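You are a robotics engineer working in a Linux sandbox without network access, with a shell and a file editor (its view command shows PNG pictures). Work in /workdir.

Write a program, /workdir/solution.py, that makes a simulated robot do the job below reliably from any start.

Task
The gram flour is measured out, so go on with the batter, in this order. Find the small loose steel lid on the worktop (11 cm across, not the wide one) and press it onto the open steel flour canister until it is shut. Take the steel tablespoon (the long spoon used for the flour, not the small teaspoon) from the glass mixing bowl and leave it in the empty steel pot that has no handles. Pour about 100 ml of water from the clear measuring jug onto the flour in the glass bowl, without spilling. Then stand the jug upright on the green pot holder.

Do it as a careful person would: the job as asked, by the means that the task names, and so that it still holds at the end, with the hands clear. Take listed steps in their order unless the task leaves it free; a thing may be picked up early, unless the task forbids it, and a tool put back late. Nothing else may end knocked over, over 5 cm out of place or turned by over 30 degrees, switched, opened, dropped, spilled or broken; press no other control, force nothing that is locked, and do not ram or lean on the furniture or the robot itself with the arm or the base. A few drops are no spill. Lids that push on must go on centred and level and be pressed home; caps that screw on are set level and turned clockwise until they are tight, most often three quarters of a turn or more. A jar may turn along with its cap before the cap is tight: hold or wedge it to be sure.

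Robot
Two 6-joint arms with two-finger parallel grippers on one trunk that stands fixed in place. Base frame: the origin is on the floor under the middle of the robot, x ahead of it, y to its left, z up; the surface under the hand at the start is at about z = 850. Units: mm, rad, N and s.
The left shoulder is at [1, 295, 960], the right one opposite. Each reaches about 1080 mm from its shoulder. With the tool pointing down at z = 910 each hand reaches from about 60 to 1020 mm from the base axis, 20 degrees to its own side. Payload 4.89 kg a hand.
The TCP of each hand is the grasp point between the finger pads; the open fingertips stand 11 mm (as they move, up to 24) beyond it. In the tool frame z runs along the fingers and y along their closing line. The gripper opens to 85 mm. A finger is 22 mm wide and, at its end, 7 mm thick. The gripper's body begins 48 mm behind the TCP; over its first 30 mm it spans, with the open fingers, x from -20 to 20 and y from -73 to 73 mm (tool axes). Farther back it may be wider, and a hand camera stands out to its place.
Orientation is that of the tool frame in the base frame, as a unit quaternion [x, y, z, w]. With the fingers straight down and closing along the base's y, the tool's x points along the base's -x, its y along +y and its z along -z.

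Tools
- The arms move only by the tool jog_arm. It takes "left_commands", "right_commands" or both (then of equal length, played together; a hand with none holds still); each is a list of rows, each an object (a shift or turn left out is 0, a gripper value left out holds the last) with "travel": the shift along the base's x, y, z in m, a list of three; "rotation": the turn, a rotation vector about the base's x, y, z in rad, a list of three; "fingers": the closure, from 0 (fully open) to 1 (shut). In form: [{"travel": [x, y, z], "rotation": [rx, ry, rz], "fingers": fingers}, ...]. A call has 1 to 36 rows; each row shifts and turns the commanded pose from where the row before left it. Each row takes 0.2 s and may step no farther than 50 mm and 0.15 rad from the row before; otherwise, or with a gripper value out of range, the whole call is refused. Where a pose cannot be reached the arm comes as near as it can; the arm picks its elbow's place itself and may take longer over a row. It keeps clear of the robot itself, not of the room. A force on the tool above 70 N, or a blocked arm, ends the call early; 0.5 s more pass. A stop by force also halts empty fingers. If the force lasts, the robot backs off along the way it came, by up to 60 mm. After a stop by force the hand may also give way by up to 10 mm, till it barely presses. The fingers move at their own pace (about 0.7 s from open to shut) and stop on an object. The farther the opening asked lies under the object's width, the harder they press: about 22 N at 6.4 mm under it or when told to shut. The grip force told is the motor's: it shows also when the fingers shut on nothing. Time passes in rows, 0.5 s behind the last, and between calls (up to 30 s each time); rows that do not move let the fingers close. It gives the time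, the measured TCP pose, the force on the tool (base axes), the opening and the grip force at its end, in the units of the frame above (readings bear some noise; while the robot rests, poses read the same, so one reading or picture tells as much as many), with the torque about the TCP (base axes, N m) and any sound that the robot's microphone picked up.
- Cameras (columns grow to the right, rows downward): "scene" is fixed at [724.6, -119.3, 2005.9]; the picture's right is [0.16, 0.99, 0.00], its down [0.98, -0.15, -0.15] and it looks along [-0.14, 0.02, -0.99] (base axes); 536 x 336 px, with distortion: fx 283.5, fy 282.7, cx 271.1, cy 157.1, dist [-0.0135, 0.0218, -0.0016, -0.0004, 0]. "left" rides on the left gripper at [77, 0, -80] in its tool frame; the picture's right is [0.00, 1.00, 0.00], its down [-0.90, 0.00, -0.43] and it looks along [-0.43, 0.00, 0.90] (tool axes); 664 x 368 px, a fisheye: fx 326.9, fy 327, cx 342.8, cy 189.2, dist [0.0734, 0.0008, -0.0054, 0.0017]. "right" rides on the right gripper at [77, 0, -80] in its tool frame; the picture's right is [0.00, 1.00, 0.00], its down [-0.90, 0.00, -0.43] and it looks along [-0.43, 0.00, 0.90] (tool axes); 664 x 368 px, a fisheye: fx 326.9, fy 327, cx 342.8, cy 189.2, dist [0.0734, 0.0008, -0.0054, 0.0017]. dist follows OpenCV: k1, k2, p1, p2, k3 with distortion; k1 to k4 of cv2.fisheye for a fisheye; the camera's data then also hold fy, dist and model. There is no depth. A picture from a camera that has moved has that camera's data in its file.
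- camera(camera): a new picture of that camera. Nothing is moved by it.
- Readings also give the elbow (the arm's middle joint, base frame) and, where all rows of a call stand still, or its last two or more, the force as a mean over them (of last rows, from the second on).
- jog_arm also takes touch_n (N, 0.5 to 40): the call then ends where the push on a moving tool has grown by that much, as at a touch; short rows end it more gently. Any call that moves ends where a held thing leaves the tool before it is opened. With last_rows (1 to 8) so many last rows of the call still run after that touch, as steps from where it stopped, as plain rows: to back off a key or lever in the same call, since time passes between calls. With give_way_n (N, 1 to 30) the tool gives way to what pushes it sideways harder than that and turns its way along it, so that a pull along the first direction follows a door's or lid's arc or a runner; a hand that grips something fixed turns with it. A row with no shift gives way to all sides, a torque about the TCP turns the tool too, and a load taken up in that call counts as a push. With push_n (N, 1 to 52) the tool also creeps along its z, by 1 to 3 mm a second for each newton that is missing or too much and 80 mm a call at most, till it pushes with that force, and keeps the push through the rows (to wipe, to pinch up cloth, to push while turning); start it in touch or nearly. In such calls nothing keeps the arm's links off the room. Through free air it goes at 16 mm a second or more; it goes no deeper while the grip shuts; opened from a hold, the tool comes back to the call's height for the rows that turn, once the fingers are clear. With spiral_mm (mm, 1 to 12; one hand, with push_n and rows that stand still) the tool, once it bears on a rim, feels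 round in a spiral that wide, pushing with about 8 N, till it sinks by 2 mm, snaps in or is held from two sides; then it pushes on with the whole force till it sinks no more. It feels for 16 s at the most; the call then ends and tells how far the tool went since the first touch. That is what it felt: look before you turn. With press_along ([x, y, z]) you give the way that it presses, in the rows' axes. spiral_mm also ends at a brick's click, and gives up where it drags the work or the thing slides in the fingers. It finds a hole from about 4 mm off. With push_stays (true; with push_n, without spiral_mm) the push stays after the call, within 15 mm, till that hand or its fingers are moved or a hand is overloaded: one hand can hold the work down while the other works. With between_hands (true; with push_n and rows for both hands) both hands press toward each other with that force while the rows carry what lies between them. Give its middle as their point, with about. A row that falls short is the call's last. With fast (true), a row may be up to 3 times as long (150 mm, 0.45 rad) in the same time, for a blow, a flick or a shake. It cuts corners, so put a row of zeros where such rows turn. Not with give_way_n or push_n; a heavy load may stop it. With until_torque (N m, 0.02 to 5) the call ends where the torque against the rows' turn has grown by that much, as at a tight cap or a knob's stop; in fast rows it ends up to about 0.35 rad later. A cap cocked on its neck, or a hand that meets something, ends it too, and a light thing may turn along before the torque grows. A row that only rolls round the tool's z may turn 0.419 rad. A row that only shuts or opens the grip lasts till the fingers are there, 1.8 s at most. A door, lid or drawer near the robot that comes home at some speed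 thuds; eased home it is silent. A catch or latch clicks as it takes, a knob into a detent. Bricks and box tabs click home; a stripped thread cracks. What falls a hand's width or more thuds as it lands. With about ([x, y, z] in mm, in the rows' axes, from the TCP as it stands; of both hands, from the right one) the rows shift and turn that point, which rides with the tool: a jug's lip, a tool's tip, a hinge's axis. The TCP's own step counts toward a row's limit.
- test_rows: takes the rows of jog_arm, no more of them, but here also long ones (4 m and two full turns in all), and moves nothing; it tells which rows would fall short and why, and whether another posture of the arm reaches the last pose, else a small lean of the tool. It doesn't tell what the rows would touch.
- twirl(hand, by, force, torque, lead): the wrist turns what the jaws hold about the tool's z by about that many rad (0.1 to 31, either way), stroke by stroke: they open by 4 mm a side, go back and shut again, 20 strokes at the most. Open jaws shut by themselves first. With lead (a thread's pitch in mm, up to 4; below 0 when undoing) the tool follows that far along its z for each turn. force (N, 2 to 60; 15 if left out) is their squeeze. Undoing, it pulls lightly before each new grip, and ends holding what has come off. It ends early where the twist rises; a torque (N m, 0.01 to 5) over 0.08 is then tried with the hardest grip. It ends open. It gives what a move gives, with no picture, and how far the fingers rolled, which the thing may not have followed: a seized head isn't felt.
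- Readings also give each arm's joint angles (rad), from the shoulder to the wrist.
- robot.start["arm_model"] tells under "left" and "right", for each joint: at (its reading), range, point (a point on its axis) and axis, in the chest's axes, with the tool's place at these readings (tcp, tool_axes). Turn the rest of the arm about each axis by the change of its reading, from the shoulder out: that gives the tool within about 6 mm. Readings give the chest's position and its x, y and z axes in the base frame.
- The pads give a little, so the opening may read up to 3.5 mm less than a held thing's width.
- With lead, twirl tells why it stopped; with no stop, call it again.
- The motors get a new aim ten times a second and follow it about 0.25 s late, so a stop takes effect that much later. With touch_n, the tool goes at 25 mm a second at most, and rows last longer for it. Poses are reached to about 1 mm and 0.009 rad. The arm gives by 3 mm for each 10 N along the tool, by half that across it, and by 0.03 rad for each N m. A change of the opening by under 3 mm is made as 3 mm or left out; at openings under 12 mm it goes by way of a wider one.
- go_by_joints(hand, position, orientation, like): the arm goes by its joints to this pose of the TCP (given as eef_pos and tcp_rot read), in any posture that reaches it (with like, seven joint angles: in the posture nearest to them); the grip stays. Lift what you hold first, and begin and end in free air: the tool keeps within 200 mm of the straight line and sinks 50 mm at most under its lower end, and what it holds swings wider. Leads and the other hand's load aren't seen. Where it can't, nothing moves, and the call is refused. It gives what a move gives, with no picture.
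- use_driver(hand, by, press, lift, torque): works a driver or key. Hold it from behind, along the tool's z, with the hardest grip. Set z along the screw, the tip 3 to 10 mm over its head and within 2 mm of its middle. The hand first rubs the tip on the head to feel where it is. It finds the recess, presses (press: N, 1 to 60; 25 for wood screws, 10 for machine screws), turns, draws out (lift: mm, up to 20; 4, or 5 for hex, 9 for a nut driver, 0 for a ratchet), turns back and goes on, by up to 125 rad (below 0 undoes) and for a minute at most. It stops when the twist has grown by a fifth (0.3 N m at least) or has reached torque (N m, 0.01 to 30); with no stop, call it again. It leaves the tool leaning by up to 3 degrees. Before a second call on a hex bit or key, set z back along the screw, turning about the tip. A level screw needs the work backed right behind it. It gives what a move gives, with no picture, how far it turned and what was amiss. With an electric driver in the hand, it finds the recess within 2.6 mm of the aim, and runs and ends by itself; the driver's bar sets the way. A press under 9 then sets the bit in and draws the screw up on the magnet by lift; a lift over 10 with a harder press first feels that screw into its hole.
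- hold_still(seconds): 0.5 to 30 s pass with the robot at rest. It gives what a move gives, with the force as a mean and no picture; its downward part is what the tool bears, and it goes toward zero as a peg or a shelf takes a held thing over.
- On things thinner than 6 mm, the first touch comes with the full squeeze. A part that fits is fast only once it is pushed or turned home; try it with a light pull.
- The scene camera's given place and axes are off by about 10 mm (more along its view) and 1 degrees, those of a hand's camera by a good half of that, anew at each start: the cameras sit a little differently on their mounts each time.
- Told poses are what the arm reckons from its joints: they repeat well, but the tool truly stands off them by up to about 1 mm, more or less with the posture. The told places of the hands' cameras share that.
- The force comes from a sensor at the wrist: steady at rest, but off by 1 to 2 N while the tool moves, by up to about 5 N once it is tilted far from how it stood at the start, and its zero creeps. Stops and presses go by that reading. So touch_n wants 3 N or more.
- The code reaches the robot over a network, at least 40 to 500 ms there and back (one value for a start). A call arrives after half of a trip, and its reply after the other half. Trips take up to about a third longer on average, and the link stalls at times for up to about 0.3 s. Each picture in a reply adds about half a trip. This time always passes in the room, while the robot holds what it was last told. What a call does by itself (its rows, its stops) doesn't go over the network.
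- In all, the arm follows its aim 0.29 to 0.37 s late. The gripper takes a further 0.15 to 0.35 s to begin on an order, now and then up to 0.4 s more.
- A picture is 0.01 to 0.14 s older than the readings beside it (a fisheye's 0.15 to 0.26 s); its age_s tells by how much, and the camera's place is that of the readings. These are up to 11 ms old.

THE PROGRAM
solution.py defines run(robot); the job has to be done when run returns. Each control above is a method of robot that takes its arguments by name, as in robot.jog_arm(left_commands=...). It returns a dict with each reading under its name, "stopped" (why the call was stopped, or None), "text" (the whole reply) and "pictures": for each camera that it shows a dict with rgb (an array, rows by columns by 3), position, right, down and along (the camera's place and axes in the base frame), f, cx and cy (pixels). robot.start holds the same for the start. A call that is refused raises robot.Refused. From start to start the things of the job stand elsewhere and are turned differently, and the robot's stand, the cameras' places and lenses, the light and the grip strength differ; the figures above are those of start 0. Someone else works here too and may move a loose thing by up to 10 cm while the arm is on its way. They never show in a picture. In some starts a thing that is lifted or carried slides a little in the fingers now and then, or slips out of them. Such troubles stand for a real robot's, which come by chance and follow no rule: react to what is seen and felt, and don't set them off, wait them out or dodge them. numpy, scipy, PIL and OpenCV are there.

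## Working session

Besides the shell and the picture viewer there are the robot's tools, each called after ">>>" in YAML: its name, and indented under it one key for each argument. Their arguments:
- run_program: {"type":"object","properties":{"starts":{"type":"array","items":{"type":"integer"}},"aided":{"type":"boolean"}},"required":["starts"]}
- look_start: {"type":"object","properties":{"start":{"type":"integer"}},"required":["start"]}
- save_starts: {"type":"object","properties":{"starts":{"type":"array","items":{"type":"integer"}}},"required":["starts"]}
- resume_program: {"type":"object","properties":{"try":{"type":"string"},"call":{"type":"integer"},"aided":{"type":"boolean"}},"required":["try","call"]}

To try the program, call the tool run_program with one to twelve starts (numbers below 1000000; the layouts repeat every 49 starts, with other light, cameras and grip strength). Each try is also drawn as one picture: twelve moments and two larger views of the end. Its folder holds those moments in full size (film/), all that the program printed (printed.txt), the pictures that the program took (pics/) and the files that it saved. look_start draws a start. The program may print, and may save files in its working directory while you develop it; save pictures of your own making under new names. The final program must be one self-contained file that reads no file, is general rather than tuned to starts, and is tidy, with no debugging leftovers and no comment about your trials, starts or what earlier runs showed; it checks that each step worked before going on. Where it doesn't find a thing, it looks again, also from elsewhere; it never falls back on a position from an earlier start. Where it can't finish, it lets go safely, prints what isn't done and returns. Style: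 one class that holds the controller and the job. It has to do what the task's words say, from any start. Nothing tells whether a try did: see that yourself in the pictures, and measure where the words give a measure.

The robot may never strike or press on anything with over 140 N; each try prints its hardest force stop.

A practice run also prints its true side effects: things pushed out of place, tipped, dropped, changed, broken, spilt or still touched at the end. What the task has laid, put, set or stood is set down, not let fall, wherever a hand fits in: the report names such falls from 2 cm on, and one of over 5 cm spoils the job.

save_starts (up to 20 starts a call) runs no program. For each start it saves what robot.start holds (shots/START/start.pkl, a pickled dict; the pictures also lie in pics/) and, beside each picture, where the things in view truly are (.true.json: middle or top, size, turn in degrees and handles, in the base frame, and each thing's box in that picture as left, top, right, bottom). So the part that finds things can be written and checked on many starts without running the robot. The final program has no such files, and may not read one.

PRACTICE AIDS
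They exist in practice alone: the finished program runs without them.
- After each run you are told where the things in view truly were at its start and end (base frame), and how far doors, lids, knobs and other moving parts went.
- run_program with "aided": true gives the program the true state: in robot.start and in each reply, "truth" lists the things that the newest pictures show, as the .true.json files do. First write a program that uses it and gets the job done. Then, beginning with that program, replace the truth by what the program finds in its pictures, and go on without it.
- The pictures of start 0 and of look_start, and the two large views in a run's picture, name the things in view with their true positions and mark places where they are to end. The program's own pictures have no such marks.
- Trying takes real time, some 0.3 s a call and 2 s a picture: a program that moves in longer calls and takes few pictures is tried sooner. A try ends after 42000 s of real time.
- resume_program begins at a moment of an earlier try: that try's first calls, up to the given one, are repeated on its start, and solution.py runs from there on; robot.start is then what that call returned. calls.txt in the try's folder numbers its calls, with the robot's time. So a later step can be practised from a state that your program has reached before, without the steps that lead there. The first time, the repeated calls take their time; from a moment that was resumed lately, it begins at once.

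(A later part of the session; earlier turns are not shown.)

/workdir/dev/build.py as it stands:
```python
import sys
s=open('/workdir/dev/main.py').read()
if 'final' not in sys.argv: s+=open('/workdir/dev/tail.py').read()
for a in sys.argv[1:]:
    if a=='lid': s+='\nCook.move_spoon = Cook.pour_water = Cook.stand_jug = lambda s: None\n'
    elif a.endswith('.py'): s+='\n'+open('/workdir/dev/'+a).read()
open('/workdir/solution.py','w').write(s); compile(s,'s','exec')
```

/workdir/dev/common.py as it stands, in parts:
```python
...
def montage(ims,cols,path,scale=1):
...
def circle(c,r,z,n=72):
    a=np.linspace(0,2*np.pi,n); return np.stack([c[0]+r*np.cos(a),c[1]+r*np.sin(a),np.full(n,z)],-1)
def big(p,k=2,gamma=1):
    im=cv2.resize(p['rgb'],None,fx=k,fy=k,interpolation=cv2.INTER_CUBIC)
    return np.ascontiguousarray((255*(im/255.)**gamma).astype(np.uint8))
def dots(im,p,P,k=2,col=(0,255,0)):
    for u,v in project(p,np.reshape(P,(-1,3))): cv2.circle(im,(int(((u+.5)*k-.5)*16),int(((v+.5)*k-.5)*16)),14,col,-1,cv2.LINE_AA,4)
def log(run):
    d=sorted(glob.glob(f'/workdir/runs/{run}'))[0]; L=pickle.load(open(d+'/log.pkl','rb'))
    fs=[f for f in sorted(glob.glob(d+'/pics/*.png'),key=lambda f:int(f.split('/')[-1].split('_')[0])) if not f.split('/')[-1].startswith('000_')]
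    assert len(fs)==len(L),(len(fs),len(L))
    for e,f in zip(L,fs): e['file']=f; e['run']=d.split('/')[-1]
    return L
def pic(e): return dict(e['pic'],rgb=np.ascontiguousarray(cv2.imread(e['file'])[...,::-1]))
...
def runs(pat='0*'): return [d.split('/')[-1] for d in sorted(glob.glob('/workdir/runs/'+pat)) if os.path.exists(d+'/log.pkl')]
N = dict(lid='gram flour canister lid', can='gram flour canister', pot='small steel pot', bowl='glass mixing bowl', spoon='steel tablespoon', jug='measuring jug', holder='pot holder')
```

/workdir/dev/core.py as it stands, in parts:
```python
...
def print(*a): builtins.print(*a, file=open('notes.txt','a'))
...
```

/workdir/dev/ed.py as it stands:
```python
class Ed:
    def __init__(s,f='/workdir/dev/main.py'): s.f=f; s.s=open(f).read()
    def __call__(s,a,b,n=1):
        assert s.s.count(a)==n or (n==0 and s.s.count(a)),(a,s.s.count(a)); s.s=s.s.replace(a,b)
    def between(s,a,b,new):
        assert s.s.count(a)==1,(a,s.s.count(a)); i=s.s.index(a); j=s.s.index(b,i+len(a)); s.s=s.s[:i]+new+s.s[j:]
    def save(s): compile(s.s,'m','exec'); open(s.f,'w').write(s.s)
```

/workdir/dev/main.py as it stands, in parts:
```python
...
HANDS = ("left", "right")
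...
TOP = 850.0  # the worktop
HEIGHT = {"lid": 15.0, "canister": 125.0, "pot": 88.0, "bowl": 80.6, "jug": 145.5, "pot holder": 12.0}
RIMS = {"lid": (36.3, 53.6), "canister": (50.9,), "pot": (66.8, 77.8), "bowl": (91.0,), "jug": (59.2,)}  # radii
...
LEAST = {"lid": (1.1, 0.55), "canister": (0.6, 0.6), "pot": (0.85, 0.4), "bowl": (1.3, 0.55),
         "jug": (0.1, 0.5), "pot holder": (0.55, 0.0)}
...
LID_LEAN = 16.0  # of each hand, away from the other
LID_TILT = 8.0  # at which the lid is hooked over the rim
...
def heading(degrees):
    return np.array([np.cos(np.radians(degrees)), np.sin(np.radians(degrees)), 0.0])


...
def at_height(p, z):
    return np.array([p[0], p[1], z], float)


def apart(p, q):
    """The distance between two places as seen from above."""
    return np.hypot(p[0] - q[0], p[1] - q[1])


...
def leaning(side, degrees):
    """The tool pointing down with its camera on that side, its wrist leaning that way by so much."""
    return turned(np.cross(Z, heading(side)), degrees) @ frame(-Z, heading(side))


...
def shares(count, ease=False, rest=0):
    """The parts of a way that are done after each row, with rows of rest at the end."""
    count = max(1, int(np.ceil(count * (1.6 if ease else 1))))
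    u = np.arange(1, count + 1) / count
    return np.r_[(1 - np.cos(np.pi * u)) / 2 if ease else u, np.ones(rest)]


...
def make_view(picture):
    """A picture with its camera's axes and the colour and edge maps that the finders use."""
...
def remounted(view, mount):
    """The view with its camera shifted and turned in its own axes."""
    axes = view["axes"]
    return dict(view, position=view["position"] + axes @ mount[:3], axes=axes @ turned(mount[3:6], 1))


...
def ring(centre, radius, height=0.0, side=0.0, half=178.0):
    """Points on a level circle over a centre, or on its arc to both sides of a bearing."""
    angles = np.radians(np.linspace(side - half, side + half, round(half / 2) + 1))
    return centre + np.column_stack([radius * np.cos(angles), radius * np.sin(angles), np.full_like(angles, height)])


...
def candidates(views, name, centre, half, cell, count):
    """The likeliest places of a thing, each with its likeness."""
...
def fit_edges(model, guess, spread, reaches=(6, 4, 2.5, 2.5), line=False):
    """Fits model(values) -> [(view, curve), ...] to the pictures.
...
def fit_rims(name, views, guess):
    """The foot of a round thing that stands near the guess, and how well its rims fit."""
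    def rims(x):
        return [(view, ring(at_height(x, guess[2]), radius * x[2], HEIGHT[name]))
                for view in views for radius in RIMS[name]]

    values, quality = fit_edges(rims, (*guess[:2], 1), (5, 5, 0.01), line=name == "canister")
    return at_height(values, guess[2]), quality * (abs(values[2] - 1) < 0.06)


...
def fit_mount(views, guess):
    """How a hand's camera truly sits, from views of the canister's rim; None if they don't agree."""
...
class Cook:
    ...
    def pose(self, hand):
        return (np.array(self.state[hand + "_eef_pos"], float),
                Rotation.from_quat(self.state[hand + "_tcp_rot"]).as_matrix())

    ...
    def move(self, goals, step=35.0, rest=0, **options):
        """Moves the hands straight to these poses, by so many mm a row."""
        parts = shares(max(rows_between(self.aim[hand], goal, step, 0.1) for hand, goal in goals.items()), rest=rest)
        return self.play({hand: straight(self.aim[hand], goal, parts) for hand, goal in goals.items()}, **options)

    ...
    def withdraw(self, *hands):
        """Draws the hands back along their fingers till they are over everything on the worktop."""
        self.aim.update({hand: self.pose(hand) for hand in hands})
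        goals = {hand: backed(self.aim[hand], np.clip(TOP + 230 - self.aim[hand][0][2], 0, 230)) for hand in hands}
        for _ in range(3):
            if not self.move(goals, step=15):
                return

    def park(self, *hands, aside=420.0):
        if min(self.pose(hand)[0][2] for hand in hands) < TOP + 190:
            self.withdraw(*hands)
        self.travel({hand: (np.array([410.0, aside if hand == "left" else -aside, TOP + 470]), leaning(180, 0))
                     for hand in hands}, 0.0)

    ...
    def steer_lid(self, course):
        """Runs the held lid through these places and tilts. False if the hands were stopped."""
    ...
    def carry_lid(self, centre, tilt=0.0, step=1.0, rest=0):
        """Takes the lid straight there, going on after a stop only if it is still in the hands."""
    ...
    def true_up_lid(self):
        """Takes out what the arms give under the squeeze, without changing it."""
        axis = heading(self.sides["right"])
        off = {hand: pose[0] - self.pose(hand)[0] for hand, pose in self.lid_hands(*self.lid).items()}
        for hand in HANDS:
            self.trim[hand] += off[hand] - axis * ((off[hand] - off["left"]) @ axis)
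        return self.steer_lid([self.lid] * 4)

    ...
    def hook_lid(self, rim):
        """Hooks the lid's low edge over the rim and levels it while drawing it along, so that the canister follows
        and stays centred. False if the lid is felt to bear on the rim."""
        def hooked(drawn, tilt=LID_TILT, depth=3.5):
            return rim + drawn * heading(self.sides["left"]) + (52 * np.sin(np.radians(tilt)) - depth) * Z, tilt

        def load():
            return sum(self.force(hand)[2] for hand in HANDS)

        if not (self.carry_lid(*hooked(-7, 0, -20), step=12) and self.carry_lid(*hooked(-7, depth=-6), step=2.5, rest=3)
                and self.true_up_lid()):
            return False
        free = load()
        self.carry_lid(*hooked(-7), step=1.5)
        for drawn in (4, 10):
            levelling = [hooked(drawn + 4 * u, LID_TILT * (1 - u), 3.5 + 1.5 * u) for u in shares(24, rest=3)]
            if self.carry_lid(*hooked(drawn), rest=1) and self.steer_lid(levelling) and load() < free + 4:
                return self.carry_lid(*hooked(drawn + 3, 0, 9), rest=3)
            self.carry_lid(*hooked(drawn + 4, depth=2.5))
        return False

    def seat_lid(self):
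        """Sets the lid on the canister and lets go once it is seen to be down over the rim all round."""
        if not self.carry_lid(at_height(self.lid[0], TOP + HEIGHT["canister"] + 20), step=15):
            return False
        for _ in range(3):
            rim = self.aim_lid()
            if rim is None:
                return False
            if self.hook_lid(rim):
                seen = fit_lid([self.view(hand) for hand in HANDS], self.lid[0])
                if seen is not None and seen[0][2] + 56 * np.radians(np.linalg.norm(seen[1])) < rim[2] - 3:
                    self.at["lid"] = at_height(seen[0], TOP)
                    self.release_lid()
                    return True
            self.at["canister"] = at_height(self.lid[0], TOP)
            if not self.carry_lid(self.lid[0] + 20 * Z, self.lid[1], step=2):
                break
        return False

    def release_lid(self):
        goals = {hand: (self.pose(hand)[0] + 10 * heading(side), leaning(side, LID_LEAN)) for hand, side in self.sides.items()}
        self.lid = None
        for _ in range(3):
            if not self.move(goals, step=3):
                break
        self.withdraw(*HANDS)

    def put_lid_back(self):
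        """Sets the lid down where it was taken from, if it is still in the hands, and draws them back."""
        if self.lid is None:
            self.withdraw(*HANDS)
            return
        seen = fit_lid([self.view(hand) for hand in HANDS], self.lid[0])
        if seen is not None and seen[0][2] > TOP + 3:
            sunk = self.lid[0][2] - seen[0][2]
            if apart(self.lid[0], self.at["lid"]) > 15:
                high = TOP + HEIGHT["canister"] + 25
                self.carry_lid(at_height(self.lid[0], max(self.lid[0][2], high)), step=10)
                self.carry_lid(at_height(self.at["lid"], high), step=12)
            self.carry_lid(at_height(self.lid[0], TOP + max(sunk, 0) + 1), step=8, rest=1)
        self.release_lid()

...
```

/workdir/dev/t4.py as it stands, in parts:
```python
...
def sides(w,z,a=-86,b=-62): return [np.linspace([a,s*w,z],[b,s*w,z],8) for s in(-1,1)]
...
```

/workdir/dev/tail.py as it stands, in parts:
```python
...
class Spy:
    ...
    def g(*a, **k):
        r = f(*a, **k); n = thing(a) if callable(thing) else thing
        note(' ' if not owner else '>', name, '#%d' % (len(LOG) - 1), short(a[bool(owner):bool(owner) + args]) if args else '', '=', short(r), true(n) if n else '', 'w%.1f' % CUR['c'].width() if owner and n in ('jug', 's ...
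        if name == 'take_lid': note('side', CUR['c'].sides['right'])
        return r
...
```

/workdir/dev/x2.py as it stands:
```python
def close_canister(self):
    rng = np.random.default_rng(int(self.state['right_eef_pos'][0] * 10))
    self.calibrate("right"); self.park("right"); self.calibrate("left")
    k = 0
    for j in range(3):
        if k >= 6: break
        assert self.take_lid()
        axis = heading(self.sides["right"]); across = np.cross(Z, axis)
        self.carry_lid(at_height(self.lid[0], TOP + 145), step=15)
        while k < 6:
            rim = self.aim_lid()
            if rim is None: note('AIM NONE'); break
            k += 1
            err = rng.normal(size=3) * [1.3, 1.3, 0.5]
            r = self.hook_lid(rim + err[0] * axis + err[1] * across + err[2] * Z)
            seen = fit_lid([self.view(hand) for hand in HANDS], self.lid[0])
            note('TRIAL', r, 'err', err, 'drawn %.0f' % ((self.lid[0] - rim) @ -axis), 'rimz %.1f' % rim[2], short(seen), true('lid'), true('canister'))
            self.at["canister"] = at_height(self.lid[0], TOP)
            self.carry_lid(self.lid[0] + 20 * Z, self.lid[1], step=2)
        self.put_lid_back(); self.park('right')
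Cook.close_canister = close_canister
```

View /workdir/viz/a.png

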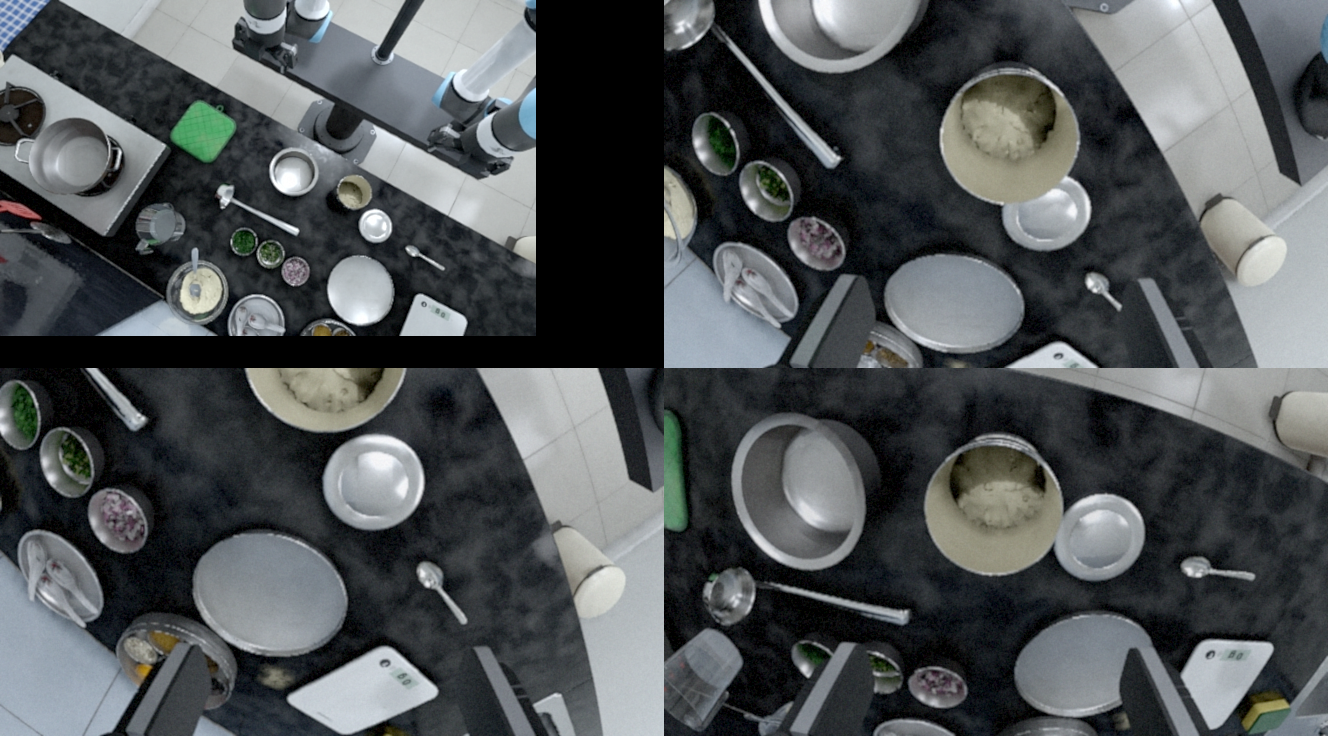

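```bash
cd /workdir/dev; cat u3.py | head -20; cat > v4.py <<'E'
from common import *
from main import *
from multiprocessing import Pool
import sys
KEY={'lid':'lid','canister':'can','pot':'pot','bowl':'bowl','jug':'jug','pot holder':'holder'}
def V(e): return remounted(make_view(pic(e)),e['mount'])
def one(run):
    out=[]; L=log(run)
    import re
    for l in open(f'/workdir/runs/{run}/notes.txt'):
        m=re.search(r'spot #(\d+) \(([a-z ]+)\)',l)
        if not m: continue
        e=L[int(m[1])]; name=m[2]
        if not e['tag'].endswith('watch/look') or N[KEY[name]] not in e['truth']: continue
        t=np.array(e['truth'][N[KEY[name]]]['centre'],float); v=V(e)
        if name=='lid' and t[2]>870: continue
        if name=='canister' and N['lid'] in e['truth'] and e['truth'][N['lid']]['centre'][2]>950: continue
        ax=v['axes']@[0,-.12,1]; g=v['position']+ax*((850+.7*HEIGHT[name]-v['position'][2])/ax[2]); g[2]=850
        for s,p in candidates([v],name,g,140,1.25,3):
            p2,q=fit_rims(name,[v],p) if name in RIMS else (p,1.0)
            out.append((name,run,int(m[1]),s,q,apart(p2,t),apart(g,t),not np.any(e['mount'])))
    return out
if __name__=='__main__':
    with Pool(8) as P: R=sum(P.map(one,runs('02[1-9]*')+runs('0[3-9]*')),[])
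    pickle.dump(R,open('/tmp/v4.pkl','wb'))
    for name in KEY:
        good=np.array([r[3:5] for r in R if r[0]==name and r[5]<30 and r[6]<90]); bad=np.array([r[3:5] for r in R if r[0]==name and r[5]>=30])
        print(name,LEAST[name],len(good),'good score',np.percentile(good[:,0],[0,2,10,50]),'q',np.percentile(good[:,1],[0,2,10,50]),'bad score',np.percentile(bad[:,0],[50,98,100]),'q',np.percentile(bad[:,1],[50,98,100]))
    for r in R:
        if r[1]=='027_start47' and r[5]<30: print(r)
E
nproc; time python3 v4.py
```

```text
from common import *
import main as m
from t1 import tru
def V(e): return m.remounted(m.make_view(pic(e)),e['mount'])
if __name__=='__main__':
  ims=[]
  for r,ns in (('021_start11',(2,7,12,16)),('021_start19',(1,4))):
    L=log(r)
    for n in ns:
        e=L[n]; v=V(e); c=m.at_height(tru(e,'can'),850) if n!=4 else np.array([893,-157,850.])
        print(r,n,[(round(float(s),2),round(float(m.fit_rims('canister',[v],p)[1]),2),round(m.apart(p,c))) for s,p in m.candidates([v],'canister',c,140,1.25,3)])
        ims.append(big(pic(e),1,.8))
  montage(ims,2,'/workdir/viz/a.png')
2
lid (1.1, 0.55) 82 good score [1.82 1.82 1.84 2.06] q [0.88 0.89 0.91 0.94] bad score [0.43 1.07 1.51] q [0.17 0.4  0.5 ]
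canister (0.6, 0.6) 230 good score [0.82 0.86 0.91 1.22] q [0.   0.74 0.82 0.93] bad score [0.22 0.64 0.86] q [0.13 0.38 0.84]
pot (0.85, 0.4) 54 good score [1.71 1.71 1.81 2.06] q [0.94 0.94 0.95 0.98] bad score [0.5  0.69 0.73] q [0.22 0.28 0.32]
bowl (1.3, 0.55) 70 good score [1.66 1.73 1.8  2.1 ] q [0.75 0.75 0.78 0.83] bad score [1.03 1.36 1.37] q [0.31 0.38 0.4 ]
jug (0.1, 0.5) 114 good score [0.54 0.6  0.67 0.96] q [0.6  0.64 0.69 0.75] bad score [0.21 0.38 0.4 ] q [0.27 0.36 0.39]
pot holder (0.55, 0.0) 80 good score [0.83 0.85 0.87 0.96] q [1. 1. 1. 1.] bad score [0.51 0.53 0.59] q [1. 1. 1.]
('canister', '027_start47', 1, np.float32(1.0430505), np.float32(0.0), np.float64(6.000892567935721), np.float64(24.49937310226566), True)
('canister', '027_start47', 2, np.float32(0.8437452), np.float32(0.2313872), np.float64(3.2708215137332304), np.float64(137.94711340368977), True)
('canister', '027_start47', 5, np.float32(1.0383549), np.float32(0.0), np.float64(6.828435207633541), np.float64(22.0697453077792), True)
('canister', '027_start47', 6, np.float32(1.0215869), np.float32(0.47259012), np.float64(10.490062367884724), np.float64(137.69564467528016), True)
('canister', '027_start47', 9, np.float32(1.1057351), np.float32(0.75117457), np.float64(5.60471046411987), np.float64(22.89207017885672), True)
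('canister', '027_start47', 10, np.float32(1.108204), np.float32(0.0), np.float64(6.138261803369053), np.float64(5.750630477288392), True)
('canister', '027_start47', 11, np.float32(1.2708329), np.float32(0.29582518), np.float64(2.831760677833077), np.float64(137.26187798550944), True)
real	1m13.220s
user	2m20.225s
sys	0m1.991s
```

```bash
cd /workdir/dev; cat > v5.py <<'E'
from common import *
from main import *
def V(e): return remounted(make_view(pic(e)),e['mount'])
L=log('027_start47')
for n in (1,5,9,10):
    v=V(L[n]); g=candidates([v],'canister',np.array([499,132,850.]),60,1.25,1)[0][1]
    print(n,g,fit_edges(lambda x:[(v,ring(at_height(x,850),50.9*x[2],125))],(*g[:2],1),(5,5,.01),line=True),v['position'])
import re
M=[]
for f in glob.glob('/workdir/runs/02[1-9]*/notes.txt'):
    for l in open(f):
        if 'fit_mount' in l and '[' in l: M.append(tuple(float(x) for x in l.split('[')[1].split(']')[0].split()))
M=np.array(list(set(M))); print(len(M),M.std(0),np.abs(M).max(0))
E
python3 v5.py
```

```text
1 [506.5  130.75 850.  ] (array([505.  , 131.84,   1.06]), np.float32(0.7496179)) [ 458.8   69.7 1222.4]
5 [504.   123.25 850.  ] (array([504.05, 127.4 ,   1.06]), np.float32(0.8178616)) [ 424.5  125.9 1222.1]
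9 [499.   138.25 850.  ] (array([502.45, 136.42,   1.06]), np.float32(0.7710162)) [ 520.6   47.8 1222.2]
10 [505.25 135.75 850.  ] (array([503.08, 136.57,   1.06]), np.float32(0.7633685)) [ 505.2   41.3 1221.8]
67 [3.81 2.76 6.36 0.41 0.28 0.16] [ 9.5  7.9 15.5  1.   0.9  0.8]
```

```bash
cd /workdir/dev; python3 - <<'E'
from ed import Ed
rep=Ed()
rep('''(*guess[:2], 1), (5, 5, 0.01), line''','''(*guess[:2], 1), (5, 5, 0.02), line''')
rep('abs(values[2] - 1) < 0.06','abs(values[2] - 1) < 0.11')
rep.between('''        if not (self.carry_lid(*hooked(-7, 0, -20)''','''    def seat_lid(self):''','''        if not (self.carry_lid(*hooked(-7, 0, -20), step=12) and self.carry_lid(*hooked(-7, depth=-6), step=2.5, rest=3)
                and self.true_up_lid()):
            return False
        free = load()
        levelling = [hooked(3 + 2.5 * u, LID_TILT * (1 - u), 3.5 + 1.5 * u) for u in shares(24)]
        if not (self.carry_lid(*hooked(-7), step=1.5) and self.carry_lid(*hooked(3), rest=1) and self.steer_lid(levelling)
                and self.carry_lid(*hooked(1, 0, 5), rest=3)):  # back again, in case the canister leant instead of sliding
            return False
        self.info = load() - free
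        return load() < free + 4 and self.carry_lid(*hooked(1, 0, 9), rest=3)

''')
rep('''            if not self.carry_lid(self.lid[0] + 20 * Z, self.lid[1], step=2):''','''            if not self.carry_lid(self.lid[0] + 20 * Z, self.lid[1], step=1.5):''')
rep.between('''    def release_lid(self):''','''    def put_lid_back(''','''    def release_lid(self):
        """Moves the hands apart, and then up over the canister."""
        self.aim.update({hand: self.pose(hand) for hand in HANDS})
        self.lid = None
        self.move({hand: (self.aim[hand][0] + 9 * heading(side), leaning(side, LID_LEAN))
                   for hand, side in self.sides.items()}, step=3)
        self.lift_hands()

    def lift_hands(self):
        self.move({hand: (at_height(p, max(p[2], TOP + 195)), R) for hand, (p, R) in self.aim.items()}, step=12)

''')
rep('''        if self.lid is None:
            self.withdraw(*HANDS)
            return''','''        if self.lid is None:
            self.lift_hands()
            return''')
rep('''< TOP + 190:
            self.withdraw''','''< TOP + 175:
            self.withdraw''')
rep.save()
s=open('x2.py').read()
s=s.replace("'rimz %.1f' % rim[2]","'load %.1f' % self.info").replace("[1.3, 1.3, 0.5]","[0.9, 0.9, 0.5]").replace("'drawn %.0f' % ((self.lid[0] - rim) @ -axis), ","").replace("step=2)","step=1.5)")
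open('x2.py','w').write(s)
E
sed -i 's/    for r in R:$/    for r in R:\n        if r[5]>=30 and r[3]>=LEAST[r[0]][0] and r[4]>=LEAST[r[0]][1]: print("FP",r)/' v4.py; sed -i "s/        if r\[1\]=='027_start47'.*//" v4.py; python3 v4.py | cut -c1-200; python3 build.py lid x2.py
```

```text
lid (1.1, 0.55) 82 good score [1.82 1.82 1.84 2.06] q [0.88 0.89 0.91 0.94] bad score [0.43 1.07 1.51] q [0.17 0.43 0.51]
canister (0.6, 0.6) 230 good score [0.82 0.86 0.91 1.22] q [0.73 0.75 0.82 0.93] bad score [0.22 0.64 0.86] q [0.14 0.44 0.89]
pot (0.85, 0.4) 54 good score [1.71 1.71 1.81 2.06] q [0.94 0.94 0.95 0.98] bad score [0.5  0.69 0.73] q [0.22 0.29 0.32]
bowl (1.3, 0.55) 70 good score [1.66 1.73 1.8  2.1 ] q [0.74 0.76 0.77 0.83] bad score [1.03 1.36 1.37] q [0.31 0.38 0.4 ]
jug (0.1, 0.5) 114 good score [0.54 0.6  0.67 0.96] q [0.61 0.65 0.68 0.75] bad score [0.21 0.38 0.4 ] q [0.29 0.37 0.4 ]
pot holder (0.55, 0.0) 80 good score [0.83 0.85 0.87 0.96] q [1. 1. 1. 1.] bad score [0.51 0.53 0.59] q [1. 1. 1.]
FP ('pot holder', '023_start26', 27, np.float32(0.590034), 1.0, np.float64(55.90473099951337), np.float64(86.83148152016963), False)
```

>>> run_program:
  starts: [9,47,35,40,43]
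  aided: true

```text
start 9: the program ran to its end; ended at 293 s after 153 calls; force stops 0; side effects: none; picture: runs/028_start9/film.png
truly, at the start (base frame, mm): gram flour canister middle [543.0, 161.0, 912.0], turned 148.0 degrees; steel tablespoon middle [968.0, -117.0, 905.0], turned -152.0 degrees; small steel pot middle [498.0, -53.0, 894.0], turned -37.0 degrees; measuring jug middle [855.0, -286.0, 922.0], turned 178.0 degrees; glass mixing bowl middle [1002.0, -81.0, 890.0], turned -90.0 degrees; pot holder middle [505.0, -359.0, 856.0], turned -177.0 degrees; gram flour canister lid middle [540.0, 310.0, 859.0], turned -90.0 degrees; ladle middle [700.0, -50.0, 894.0], turned -86.0 degrees; chopped onion bowl middle [800.0, 150.0, 868.0], turned -90.0 degrees; chopped green chilli bowl middle [795.0, 55.0, 868.0], turned -90.0 degrees; spice box lid middle [745.0, 360.0, 857.0], turned -90.0 degrees; chopped coriander bowl middle [805.0, -40.0, 868.0], turned -90.0 degrees; teaspoon middle [550.0, 500.0, 857.0], turned -90.0 degrees
truly, at the end (base frame, mm): gram flour canister middle [551.0, 166.0, 912.0], turned 142.0 degrees; steel tablespoon middle [968.0, -117.0, 905.0], turned -152.0 degrees; small steel pot middle [498.0, -53.0, 894.0], turned -37.0 degrees; measuring jug middle [855.0, -286.0, 922.0], turned 178.0 degrees; glass mixing bowl middle [1002.0, -81.0, 890.0], turned -90.0 degrees; pot holder middle [505.0, -359.0, 856.0], turned -177.0 degrees
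truly, parts that move: kitchen scale tare button slides from 0 (shut) to 2 (open) mm: -0 at the start, -0 to -0 on the way, -0 at the end

start 47: the program ran to its end; ended at 368 s after 165 calls; force stops 0; side effects: none; picture: runs/028_start47/film.png
truly, at the start (base frame, mm): gram flour canister middle [499.0, 132.0, 912.0], turned -90.0 degrees; steel tablespoon middle [968.0, -167.0, 905.0], turned -152.0 degrees; small steel pot middle [529.0, -63.0, 894.0], turned 65.0 degrees; measuring jug middle [905.0, -335.0, 922.0], turned -2.0 degrees; glass mixing bowl middle [1002.0, -131.0, 890.0], turned -90.0 degrees; pot holder middle [539.0, -420.0, 856.0], turned 87.0 degrees; ladle middle [700.0, -100.0, 894.0], turned -86.0 degrees
truly, at the end (base frame, mm): gram flour canister middle [481.0, 139.0, 912.0], turned -88.0 degrees; steel tablespoon middle [968.0, -167.0, 905.0], turned -152.0 degrees; small steel pot middle [529.0, -63.0, 894.0], turned 65.0 degrees; measuring jug middle [905.0, -335.0, 922.0], turned -2.0 degrees; glass mixing bowl middle [1002.0, -131.0, 890.0], turned -90.0 degrees; pot holder middle [539.0, -420.0, 856.0], turned 87.0 degrees
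truly, parts that move: kitchen scale tare button slides from 0 (shut) to 2 (open) mm: -0 at the start, -0 to -0 on the way, -0 at the end; top brown cabinet drawer slides from 0 (shut) to 575 (open) mm: 0 at the start, 0 to 0 on the way, 0 at the end; second brown cabinet drawer slides from 0 (shut) to 575 (open) mm: 0 at the start, 0 to 0 on the way, 0 at the end

start 35: the program ran to its end; ended at 357 s after 153 calls; force stops 0; side effects: none; picture: runs/028_start35/film.png
truly, at the start (base frame, mm): gram flour canister middle [373.0, 116.0, 912.0], turned 6.0 degrees; steel tablespoon middle [918.0, -117.0, 905.0], turned -152.0 degrees; small steel pot middle [464.0, -99.0, 894.0], turned 129.0 degrees; measuring jug middle [724.0, -311.0, 922.0], turned -3.0 degrees; glass mixing bowl middle [952.0, -81.0, 890.0], turned -90.0 degrees; pot holder middle [409.0, -348.0, 856.0], turned -171.0 degrees; gram flour canister lid middle [490.0, 310.0, 859.0], turned -90.0 degrees; ladle middle [650.0, -50.0, 894.0], turned -86.0 degrees
truly, at the end (base frame, mm): gram flour canister middle [363.0, 121.0, 912.0], turned 2.0 degrees; steel tablespoon middle [918.0, -117.0, 905.0], turned -152.0 degrees; small steel pot middle [464.0, -99.0, 894.0], turned 129.0 degrees; measuring jug middle [724.0, -311.0, 922.0], turned -3.0 degrees; glass mixing bowl middle [952.0, -81.0, 890.0], turned -90.0 degrees; pot holder middle [409.0, -348.0, 856.0], turned -171.0 degrees
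truly, parts that move: kitchen scale tare button slides from 0 (shut) to 2 (open) mm: -0 at the start, -0 to -0 on the way, -0 at the end; top brown cabinet drawer slides from 0 (shut) to 575 (open) mm: 0 at the start, 0 to 0 on the way, 0 at the end; second brown cabinet drawer slides from 0 (shut) to 575 (open) mm: 0 at the start, 0 to 0 on the way, 0 at the end

start 40: the program ran to its end; ended at 298 s after 153 calls; force stops 0; side effects: none; picture: runs/028_start40/film.png
truly, at the start (base frame, mm): gram flour canister middle [563.0, 69.0, 912.0], turned -10.0 degrees; steel tablespoon middle [968.0, -167.0, 905.0], turned -152.0 degrees; small steel pot middle [451.0, -122.0, 894.0], turned 19.0 degrees; measuring jug middle [819.0, -356.0, 922.0], turned 164.0 degrees; glass mixing bowl middle [1002.0, -131.0, 890.0], turned -90.0 degrees; pot holder middle [536.0, -422.0, 856.0], turned 164.0 degrees; gram flour canister lid middle [540.0, 260.0, 859.0], turned -90.0 degrees
truly, at the end (base frame, mm): gram flour canister middle [546.0, 79.0, 912.0], turned -1.0 degrees; steel tablespoon middle [968.0, -167.0, 905.0], turned -152.0 degrees; small steel pot middle [451.0, -122.0, 894.0], turned 19.0 degrees; measuring jug middle [819.0, -356.0, 922.0], turned 164.0 degrees; glass mixing bowl middle [1002.0, -131.0, 890.0], turned -90.0 degrees; pot holder middle [536.0, -422.0, 856.0], turned 164.0 degrees
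truly, parts that move: kitchen scale tare button slides from 0 (shut) to 2 (open) mm: -0 at the start, -0 to -0 on the way, -0 at the end

start 43: the program ran to its end; ended at 341 s after 154 calls; force stops 0; side effects: none; picture: runs/028_start43/film.png
truly, at the start (base frame, mm): gram flour canister middle [467.0, 153.0, 912.0], turned -24.0 degrees; steel tablespoon middle [868.0, -117.0, 905.0], turned -152.0 degrees; small steel pot middle [383.0, -43.0, 894.0], turned 89.0 degrees; measuring jug middle [729.0, -293.0, 922.0], turned 3.0 degrees; glass mixing bowl middle [902.0, -81.0, 890.0], turned -90.0 degrees; pot holder middle [404.0, -375.0, 856.0], turned -121.0 degrees; steel kadai pan middle [745.0, -590.0, 1036.0], turned -65.0 degrees; ladle middle [600.0, -50.0, 894.0], turned -86.0 degrees; big burner knob middle [556.0, -590.0, 906.0], turned to 0.0 degrees (shut 0.0, open 170.0); big burner pan support middle [745.0, -590.0, 964.0], turned -90.0 degrees; skimmer middle [931.0, -470.0, 1237.0], turned -175.0 degrees; gram flour canister lid middle [440.0, 310.0, 859.0], turned -90.0 degrees; turner middle [930.0, -570.0, 1246.0], turned 180.0 degrees; pot cupboard drawer middle [570.0, -290.0, 726.0], slid to 0.0 (shut 0.0, open 575.0); chopped coriander bowl middle [705.0, -40.0, 868.0], turned -90.0 degrees
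truly, at the end (base frame, mm): gram flour canister middle [477.0, 158.0, 912.0], turned -23.0 degrees; steel tablespoon middle [868.0, -117.0, 905.0], turned -152.0 degrees; small steel pot middle [383.0, -43.0, 894.0], turned 89.0 degrees; measuring jug middle [729.0, -293.0, 922.0], turned 3.0 degrees; glass mixing bowl middle [902.0, -81.0, 890.0], turned -90.0 degrees; pot holder middle [404.0, -375.0, 856.0], turned -121.0 degrees
truly, parts that move: big burner knob turns from 0 (shut) to 170 (open) degrees: 0 at the start, 0 to 0 on the way, 0 at the end; pot cupboard drawer slides from 0 (shut) to 575 (open) mm: 0 at the start, 0 to 0 on the way, 0 at the end; kitchen scale tare button slides from 0 (shut) to 2 (open) mm: -0 at the start, -0 to -0 on the way, -0 at the end; top brown cabinet drawer slides from 0 (shut) to 575 (open) mm: 0 at the start, 0 to 0 on the way, 0 at the end; second brown cabinet drawer slides from 0 (shut) to 575 (open) mm: 0 at the start, 0 to 0 on the way, 0 at the end
```

```bash
cd /workdir; for s in 9 47 35 40 43; do echo == $s; grep -E "TRIAL|AIM|STOP|SHORT|side|test|take_lid|fit_mount" runs/028_start$s/notes.txt | cut -c1-170; head -3 runs/028_start$s/printed.txt; done
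```

```text
== 9
   24   fit_mount #6  = [ 4.8 -0.1  1.6  0.  -0.2  0. ]   
   49   fit_mount #12  = [ 1.4  0.4  3.5 -0.4 -0.4 -0.1]   
   59 test every row is in reach
   92 > take_lid #22  = True T[539, 313, 868] y-89 t1  
   92 side -165
  121 TRIAL True err [-1.1  0.3  0.2] load -1.5 ([545.3 163.1 965.8] [0.5 0.7 0. ]) T[546, 162, 973] y-88 t0 T[546, 162, 912] y148 t0
  149 TRIAL True err [0.2 0.2 0.3] load -1.6 ([545.6 163.  967.3] [0.2 0.5 0. ]) T[547, 162, 975] y-88 t0 T[546, 162, 912] y147 t0
  178 TRIAL True err [-0.3 -0.3  1.1] load -0.1 ([546.2 163.8 968.4] [0.2 0.4 0. ]) T[547, 163, 976] y-88 t0 T[547, 162, 913] y147 t0
  206 TRIAL True err [-0.8  0.6  0.7] load -1.0 ([547.8 163.  966.5] [1.5 1.6 0. ]) T[550, 163, 975] y-88 t1 T[549, 162, 912] y144 t0
  220 SHORT left 11 hook_lid/true_up_lid [ 577.7  164.5 1007.3]
  222 SHORT left 10 hook_lid/carry_lid [577.7 164.5 997.8]
  225 SHORT left 11 hook_lid/carry_lid [587.4 167.1 997.8]
  230 SHORT left 11 hook_lid [592.3 168.4 982.5]
  233 SHORT left 11 hook_lid/carry_lid [588.  167.2 982.5]
  235 SHORT left 11 hook_lid/carry_lid [588.  167.2 978.5]
  235 TRIAL True err [ 1.1 -0.5  0.2] load -0.1 ([547.4 164.5 967.5] [-0.1  0.5  0. ]) T[548, 164, 975] y-88 t1 T[548, 163, 912] y143 t0
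  239 SHORT left 11 carry_lid [588.  167.2 998.5]
  242 SHORT left 11 aim_lid/carry_lid [ 588.   167.2 1087.4]
  245 SHORT left 11 hook_lid/carry_lid [ 582.8  168.2 1006.4]
  247 SHORT left 11 hook_lid/carry_lid [ 580.3  167.5 1006.2]
  248 SHORT left 11 hook_lid/true_up_lid [ 580.1  166.  1006.2]
  250 SHORT left 12 hook_lid/carry_lid [580.1 166.  996.7]
  253 SHORT left 12 hook_lid/carry_lid [589.8 168.6 996.7]
  259 SHORT left 13 hook_lid [594.7 169.9 981.5]
  261 SHORT left 13 hook_lid/carry_lid [590.4 168.7 981.5]
  263 SHORT left 13 hook_lid/carry_lid [590.4 168.7 977.5]
  263 TRIAL True err [-1.8 -2.3 -0.5] load -0.0 ([550.7 166.7 964.4] [-0.  -2.2  0. ]) T[551, 166, 975] y-87 t2 T[551, 166, 912] y142 t0
  268 SHORT left 13 carry_lid [590.4 168.7 997.5]
  270 SHORT left 13 put_lid_back/carry_lid [ 590.4  168.7 1012.5]
  273 SHORT left 11 put_lid_back/carry_lid [ 580.1  314.9 1012.5]
  278 SHORT left 12 put_lid_back/carry_lid [580.1 314.9 863.5]
== 47
   28   fit_mount #6  = None   
   52   fit_mount #12  = [ 2.4 -6.7 14.1 -0.2  0.4 -0. ]   
   81   fit_mount #18  = [ 3.2  0.8  0.9 -0.3  0.2 -0. ]   
   94 test every row is in reach
  135 > take_lid #28  = True T[542, 259, 868] y-88 t1  
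  135 side -30
  169 TRIAL True err [0.5 0.1 0.6] load -0.6 ([497.7 133.4 966.5] [ 0.3 -1.   0. ]) T[497, 133, 975] y-88 t1 T[496, 133, 912] y-88 t0
  202 TRIAL True err [0.4 0.4 0.7] load -0.9 ([495.5 135.4 967.1] [ 0.2 -0.9  0. ]) T[494, 135, 976] y-88 t1 T[493, 136, 912] y-88 t0
  235 TRIAL True err [0.4 1.3 0.4] load -0.8 ([493.8 136.3 967.2] [ 0.5 -0.3  0. ]) T[492, 136, 976] y-88 t0 T[491, 137, 912] y-88 t0
  268 TRIAL True err [-0.7 -0.8  0.7] load 0.2 ([490.  137.7 967.4] [-0.1 -1.3  0. ]) T[489, 138, 976] y-88 t1 T[488, 138, 912] y-88 t0
  302 TRIAL True err [-0.1  0.   0.4] load -0.4 ([487.1 137.5 968.3] [-0.5 -1.1  0. ]) T[486, 138, 977] y-88 t1 T[485, 138, 912] y-88 t0
  335 TRIAL True err [-0.8  0.2 -0.6] load -0.7 ([483.2 138.9 966. ] [ 0.4 -0.3  0. ]) T[482, 139, 974] y-88 t0 T[481, 139, 912] y-88 t0
  354 SHORT right 6 put_lid_back/release_lid [589.7 232.1 867.5]
== 35
   29   fit_mount #6  = [-4.   4.1  7.8 -0.9  0.   0.2]   
   59   fit_mount #12  = [ 3.1  2.4 10.4 -0.6  0.3  0. ]   
   73 test every row is in reach
  115 > take_lid #22  = True T[490, 308, 867] y-90 t0  
  115 side -69
  150 TRIAL True err [ 0.1 -2.3  0. ] load 0.6 ([369.2 118.6 966.4] [0.7 0.2 0. ]) T[369, 118, 974] y-90 t0 T[369, 118, 913] y9 t0
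  185 TRIAL True err [ 0.1  0.6 -0.1] load -0.2 ([368.3 118.1 966.3] [0.8 0.5 0. ]) T[368, 118, 974] y-90 t1 T[368, 118, 912] y8 t0
  219 TRIAL True err [-0.2 -0.7 -0.4] load 0.0 ([366.8 115.4 965.7] [-1.5 -0.   0. ]) T[366, 119, 974] y-90 t0 T[366, 119, 912] y8 t0
  254 TRIAL True err [-0.1  0.3  0. ] load 0.6 ([365.3 119.6 966.3] [1.2 0.3 0. ]) T[365, 119, 975] y-90 t1 T[365, 120, 912] y7 t0
  286 SHORT left 10 hook_lid/carry_lid [354.3 158.8 983.7]
  288 TRIAL True err [-0.6  0.1 -0.6] load 0.6 ([363.6 120.6 965.8] [-0.2 -0.1  0. ]) T[363, 121, 974] y-90 t1 T[363, 121, 912] y5 t0
  294 SHORT left 10 carry_lid [354.3 158.8 999.7]
  301 SHORT left 10 hook_lid/carry_lid [ 357.4  151.3 1010. ]
  304 SHORT right 10 hook_lid/carry_lid [ 388.    69.8 1003.6]
  306 SHORT right 10 hook_lid/true_up_lid [ 389.5   70.  1005.6]
  308 SHORT right 10 hook_lid/carry_lid [389.5  70.  996.1]
  312 SHORT right 11 hook_lid/carry_lid [386.   79.4 996.1]
  318 SHORT left 11 hook_lid [354.5 163.2 985.6]
  318 SHORT right 10 hook_lid [384.5  83.3 994.1]
  320 SHORT left 12 hook_lid/carry_lid [356.1 159.  985.6]
  320 SHORT right 10 hook_lid/carry_lid [386.1  79.1 994.1]
  323 SHORT left 11 hook_lid/carry_lid [356.1 159.  981.6]
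  323 SHORT right 10 hook_lid/carry_lid [386.1  79.1 990.1]
  323 TRIAL True err [1.1 1.1 0.2] load 0.3 ([364.9 116.5 965.2] [-1.1 -0.1  0. ]) T[363, 121, 975] y-90 t1 T[363, 121, 912] y2 t0
  328 SHORT left 12 carry_lid [ 356.1  159.  1001.6]
  328 SHORT right 11 carry_lid [ 386.1   79.1 1010.1]
  332 SHORT left 11 put_lid_back/carry_lid [ 356.1  159.  1015.8]
  332 SHORT right 11 put_lid_back/carry_lid [ 386.1   79.1 1024.3]
  337 SHORT left 11 put_lid_back/carry_lid [ 482.2  347.9 1015.8]
  337 SHORT right 11 put_lid_back/carry_lid [ 512.1  268.1 1024.3]
  342 SHORT left 11 put_lid_back/carry_lid [482.2 347.9 866.8]
  344 SHORT right 7 put_lid_back/release_lid [509.9 256.7 867.7]
== 40
   24   fit_mount #6  = [ 3.3 -3.   1.4 -0.2 -0.2 -0. ]   
   48   fit_mount #12  = [-4.1 -6.5  6.8  0.2  0.1 -0. ]   
   59 test every row is in reach
   94 > take_lid #22  = True T[540, 258, 867] y-91 t0  
   94 side -36
  124 TRIAL True err [-1.1 -0.4  0.1] load 0.4 ([559.2  69.8 966. ] [-0.8 -0.6  0. ]) T[559, 71, 974] y-91 t1 T[559, 71, 912] y-9 t0
  153 TRIAL True err [ 0.1  0.5 -0.3] load 0.5 ([555.5  73.3 966.7] [0.1 0.7 0. ]) T[557, 74, 974] y-91 t0 T[557, 74, 912] y-9 t0
  182 TRIAL True err [-0.7 -1.4  0.2] load 0.2 ([549.9  78.6 961.3] [1.9 3.2 0. ]) T[553, 76, 974] y-91 t0 T[553, 76, 912] y-6 t0
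  211 TRIAL True err [-0.4 -0.5  0.3] load 1.5 ([551.2  75.6 966.5] [0.1 0.8 0. ]) T[553, 76, 974] y-91 t0 T[552, 76, 912] y-4 t0
  239 TRIAL True err [ 0.7 -1.2  0.2] load 0.8 ([547.3  75.7 967.2] [0.1 1.4 0. ]) T[550, 76, 975] y-91 t0 T[549, 77, 912] y-1 t0
  268 TRIAL True err [ 1.1 -1.  -0.1] load 1.0 ([545.8  77.  966.1] [0.  1.1 0. ]) T[547, 78, 974] y-91 t1 T[546, 79, 912] y-1 t0
  273 SHORT right 10 carry_lid [ 580.9   52.5 1007.1]
  275 SHORT right 10 put_lid_back/carry_lid [ 580.9   52.5 1023. ]
== 43
   28   fit_mount #6  = [-3.9 -2.7 -7.   0.   0.3  0.1]   
   57   fit_mount #12  = [-4.1 -9.8  8.8 -0.2  0.6  0.1]   
   69 test every row is in reach
  110 > take_lid #22  = True T[438, 310, 867] y-90 t1  
  110 side -159
  143 TRIAL True err [-1.2  0.1 -0.8] load -0.1 ([466.9 154.1 964.7] [-0.7  0.6  0. ]) T[468, 155, 973] y-90 t1 T[469, 155, 912] y-23 t0
  176 TRIAL True err [-1.6 -0.2  0.3] load 0.5 ([469.4 155.8 967.9] [-0.6  0.7  0. ]) T[471, 156, 976] y-90 t1 T[472, 157, 912] y-23 t0
  209 TRIAL True err [ 0.5 -0.6  0.4] load 2.2 ([469.8 156.6 966.7] [-0.6  0.   0. ]) T[471, 157, 975] y-90 t0 T[472, 157, 912] y-23 t0
  242 TRIAL True err [ 1.4  1.5 -0.1] load -0.8 ([471.1 155.7 966.3] [-0.6  0.3  0. ]) T[472, 156, 974] y-90 t0 T[473, 157, 912] y-23 t0
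  272 SHORT left 10 hook_lid/carry_lid [513.  165.6 981. ]
  274 SHORT left 10 hook_lid/carry_lid [513.  165.6 977. ]
  274 TRIAL True err [-0.   0.5  0.2] load -0.5 ([473.6 156.6 966.7] [-0.8  0.4  0. ]) T[475, 157, 975] y-91 t1 T[476, 158, 912] y-23 t0
  280 SHORT left 10 carry_lid [513.  165.6 997. ]
  289 SHORT left 11 hook_lid/carry_lid [ 505.3  163.1 1006.1]
  291 SHORT left 11 hook_lid/true_up_lid [ 504.9  161.6 1005.1]
  293 SHORT left 11 hook_lid/carry_lid [504.9 161.6 995.6]
  302 SHORT left 11 hook_lid [519.1 167.  980.4]
  305 SHORT left 12 hook_lid/carry_lid [514.9 165.4 980.4]
  307 SHORT left 12 hook_lid/carry_lid [514.9 165.4 976.4]
  307 TRIAL True err [-0.4 -0.2  0.5] load -0.2 ([475.3 157.4 966.6] [-0.9  0.7  0. ]) T[477, 158, 975] y-91 t1 T[478, 158, 912] y-23 t0
  312 SHORT left 11 carry_lid [514.9 165.4 996.4]
  315 SHORT left 11 put_lid_back/carry_lid [ 514.9  165.4 1010.8]
  319 SHORT left 12 put_lid_back/carry_lid [ 478.6  319.  1010.8]
  324 SHORT left 12 put_lid_back/carry_lid [478.6 319.  861.8]
  326 SHORT left 6 put_lid_back/release_lid [492.5 331.9 866.3]
```

```bash
cd /workdir/dev; cat > v6.py <<'E'
from common import *
from main import *
def V(e): return remounted(make_view(pic(e)),e['mount'])
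ims=[]
for run in runs('023*'):
    L=log(run); k=0
    for n,e in enumerate(L):
        if e['tag']=='pour_water/pour' and e['cam']=='right':
            v=V(e); b=e['at']['bowl']; out=[]
            for s,p in candidates([v],'bowl',b,120,1.25,2):
                p2,q=fit_rims('bowl',[v],p); out+=[s,q,apart(p2,b)]
            p2,q=fit_rims('bowl',[v],b)
            print(run,n,np.array(out),'direct %.2f %.1f'%(q,apart(p2,b)),'off',[round(float(fit_rims('bowl',[v],b+25*heading(a))[1]),2) for a in (0,90,180,270)])
            if run[-2:] in('22','29'):
                im=big(v,1,.8); dots(im,dict(v,right=v['axes'][:,0],down=v['axes'][:,1],along=v['axes'][:,2]),circle(b,91,930.6),1); ims.append(im)
montage(ims,2,'/workdir/viz/a.png')
L=log('028_start47'); views=[make_view(pic(e)) for e in L[3:7]]
import main
ls=main.least_squares
def spy(f,x,**k):
    r=ls(f,x,**k)
    if not k: print('rough',r.x,np.abs(r.fun[:-6]).max())
    return r
main.least_squares=spy
fe=main.fit_edges
def spy2(*a,**k):
    r=fe(*a,**k); print(r); return r
main.fit_edges=spy2
print(fit_mount(views,L[3]['at']['canister']))
E
python3 v6.py
```

```text
023_start21 58 [ 1.7   0.21  3.26  1.03  0.15 45.15] direct 0.23 2.9 off [0.24, 0.13, 0.17, 0.15]
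023_start21 59 [ 0.92  0.12 48.82  0.77  0.17  3.95] direct 0.16 3.8 off [0.11, 0.1, 0.17, 0.12]
023_start22 64 [ 1.65  0.31  3.59  1.02  0.17 51.76] direct 0.29 2.6 off [0.32, 0.17, 0.13, 0.11]
023_start22 65 [  0.98   0.16  14.79   0.7    0.39 163.82] direct 0.19 1.7 off [0.14, 0.14, 0.09, 0.14]
023_start23 56 [ 1.46  0.28  3.31  0.94  0.19 49.64] direct 0.23 1.1 off [0.22, 0.15, 0.13, 0.14]
023_start23 57 [  0.86   0.24   3.49   0.78   0.44 168.55] direct 0.17 1.3 off [0.14, 0.12, 0.12, 0.13]
023_start24 56 [ 1.84  0.27  2.99  1.09  0.17 49.12] direct 0.27 2.8 off [0.2, 0.17, 0.18, 0.17]
023_start24 57 [  1.1    0.16   8.1    0.82   0.52 170.18] direct 0.14 1.3 off [0.11, 0.1, 0.18, 0.14]
023_start25 70 [ 1.72  0.28  3.88  1.06  0.21 45.68] direct 0.27 3.5 off [0.18, 0.12, 0.16, 0.16]
023_start25 71 [  1.1    0.14  14.53   0.69   0.4  165.23] direct 0.22 1.0 off [0.15, 0.1, 0.13, 0.15]
023_start26 56 [ 1.5   0.27  3.96  0.97  0.19 43.94] direct 0.27 3.8 off [0.19, 0.14, 0.16, 0.21]
023_start26 57 [ 0.83  0.12 18.47  0.66  0.14 62.7 ] direct 0.19 3.9 off [0.14, 0.09, 0.14, 0.16]
023_start27 56 [ 1.54  0.28  1.03  0.98  0.17 49.54] direct 0.29 0.9 off [0.24, 0.15, 0.19, 0.19]
023_start27 57 [ 0.94  0.09 14.65  0.68  0.13 80.6 ] direct 0.20 3.3 off [0.14, 0.15, 0.1, 0.16]
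023_start28 56 [ 1.86  0.28  9.88  1.05  0.13 45.37] direct 0.23 2.1 off [0.17, 0.18, 0.11, 0.17]
023_start28 57 [ 1.06  0.15 21.29  0.69  0.15 55.52] direct 0.20 1.2 off [0.17, 0.17, 0.08, 0.12]
023_start29 56 [ 1.58  0.41 11.85  1.07  0.21 40.82] direct 0.36 3.8 off [0.27, 0.21, 0.17, 0.22]
023_start29 57 [ 1.08  0.31  4.71  0.64  0.16 74.86] direct 0.31 1.7 off [0.15, 0.15, 0.07, 0.13]
023_start31 65 [ 1.81  0.31  9.2   1.15  0.22 45.72] direct 0.28 3.8 off [0.23, 0.16, 0.2, 0.16]
023_start31 66 [ 1.31  0.19 17.15  0.66  0.11 51.61] direct 0.17 1.0 off [0.15, 0.16, 0.08, 0.06]
(array([502.61, 128.79, 865.09]), np.float32(0.74794304))
(array([494.73, 130.38, 864.99]), np.float32(0.9605195))
(array([503.48, 134.03, 857.51]), np.float32(0.22620252))
(array([503.52, 132.2 , 865.85]), np.float32(0.72155887))
rough [  1.64  -7.95  11.55  -0.63   0.5    0.15 500.1  132.99] 5.433106092343223
(array([  2.27,  -6.71,  14.06,  -0.23,   0.4 ,   0.07, 499.22, 131.45]), np.float32(0.78896147))
None
```

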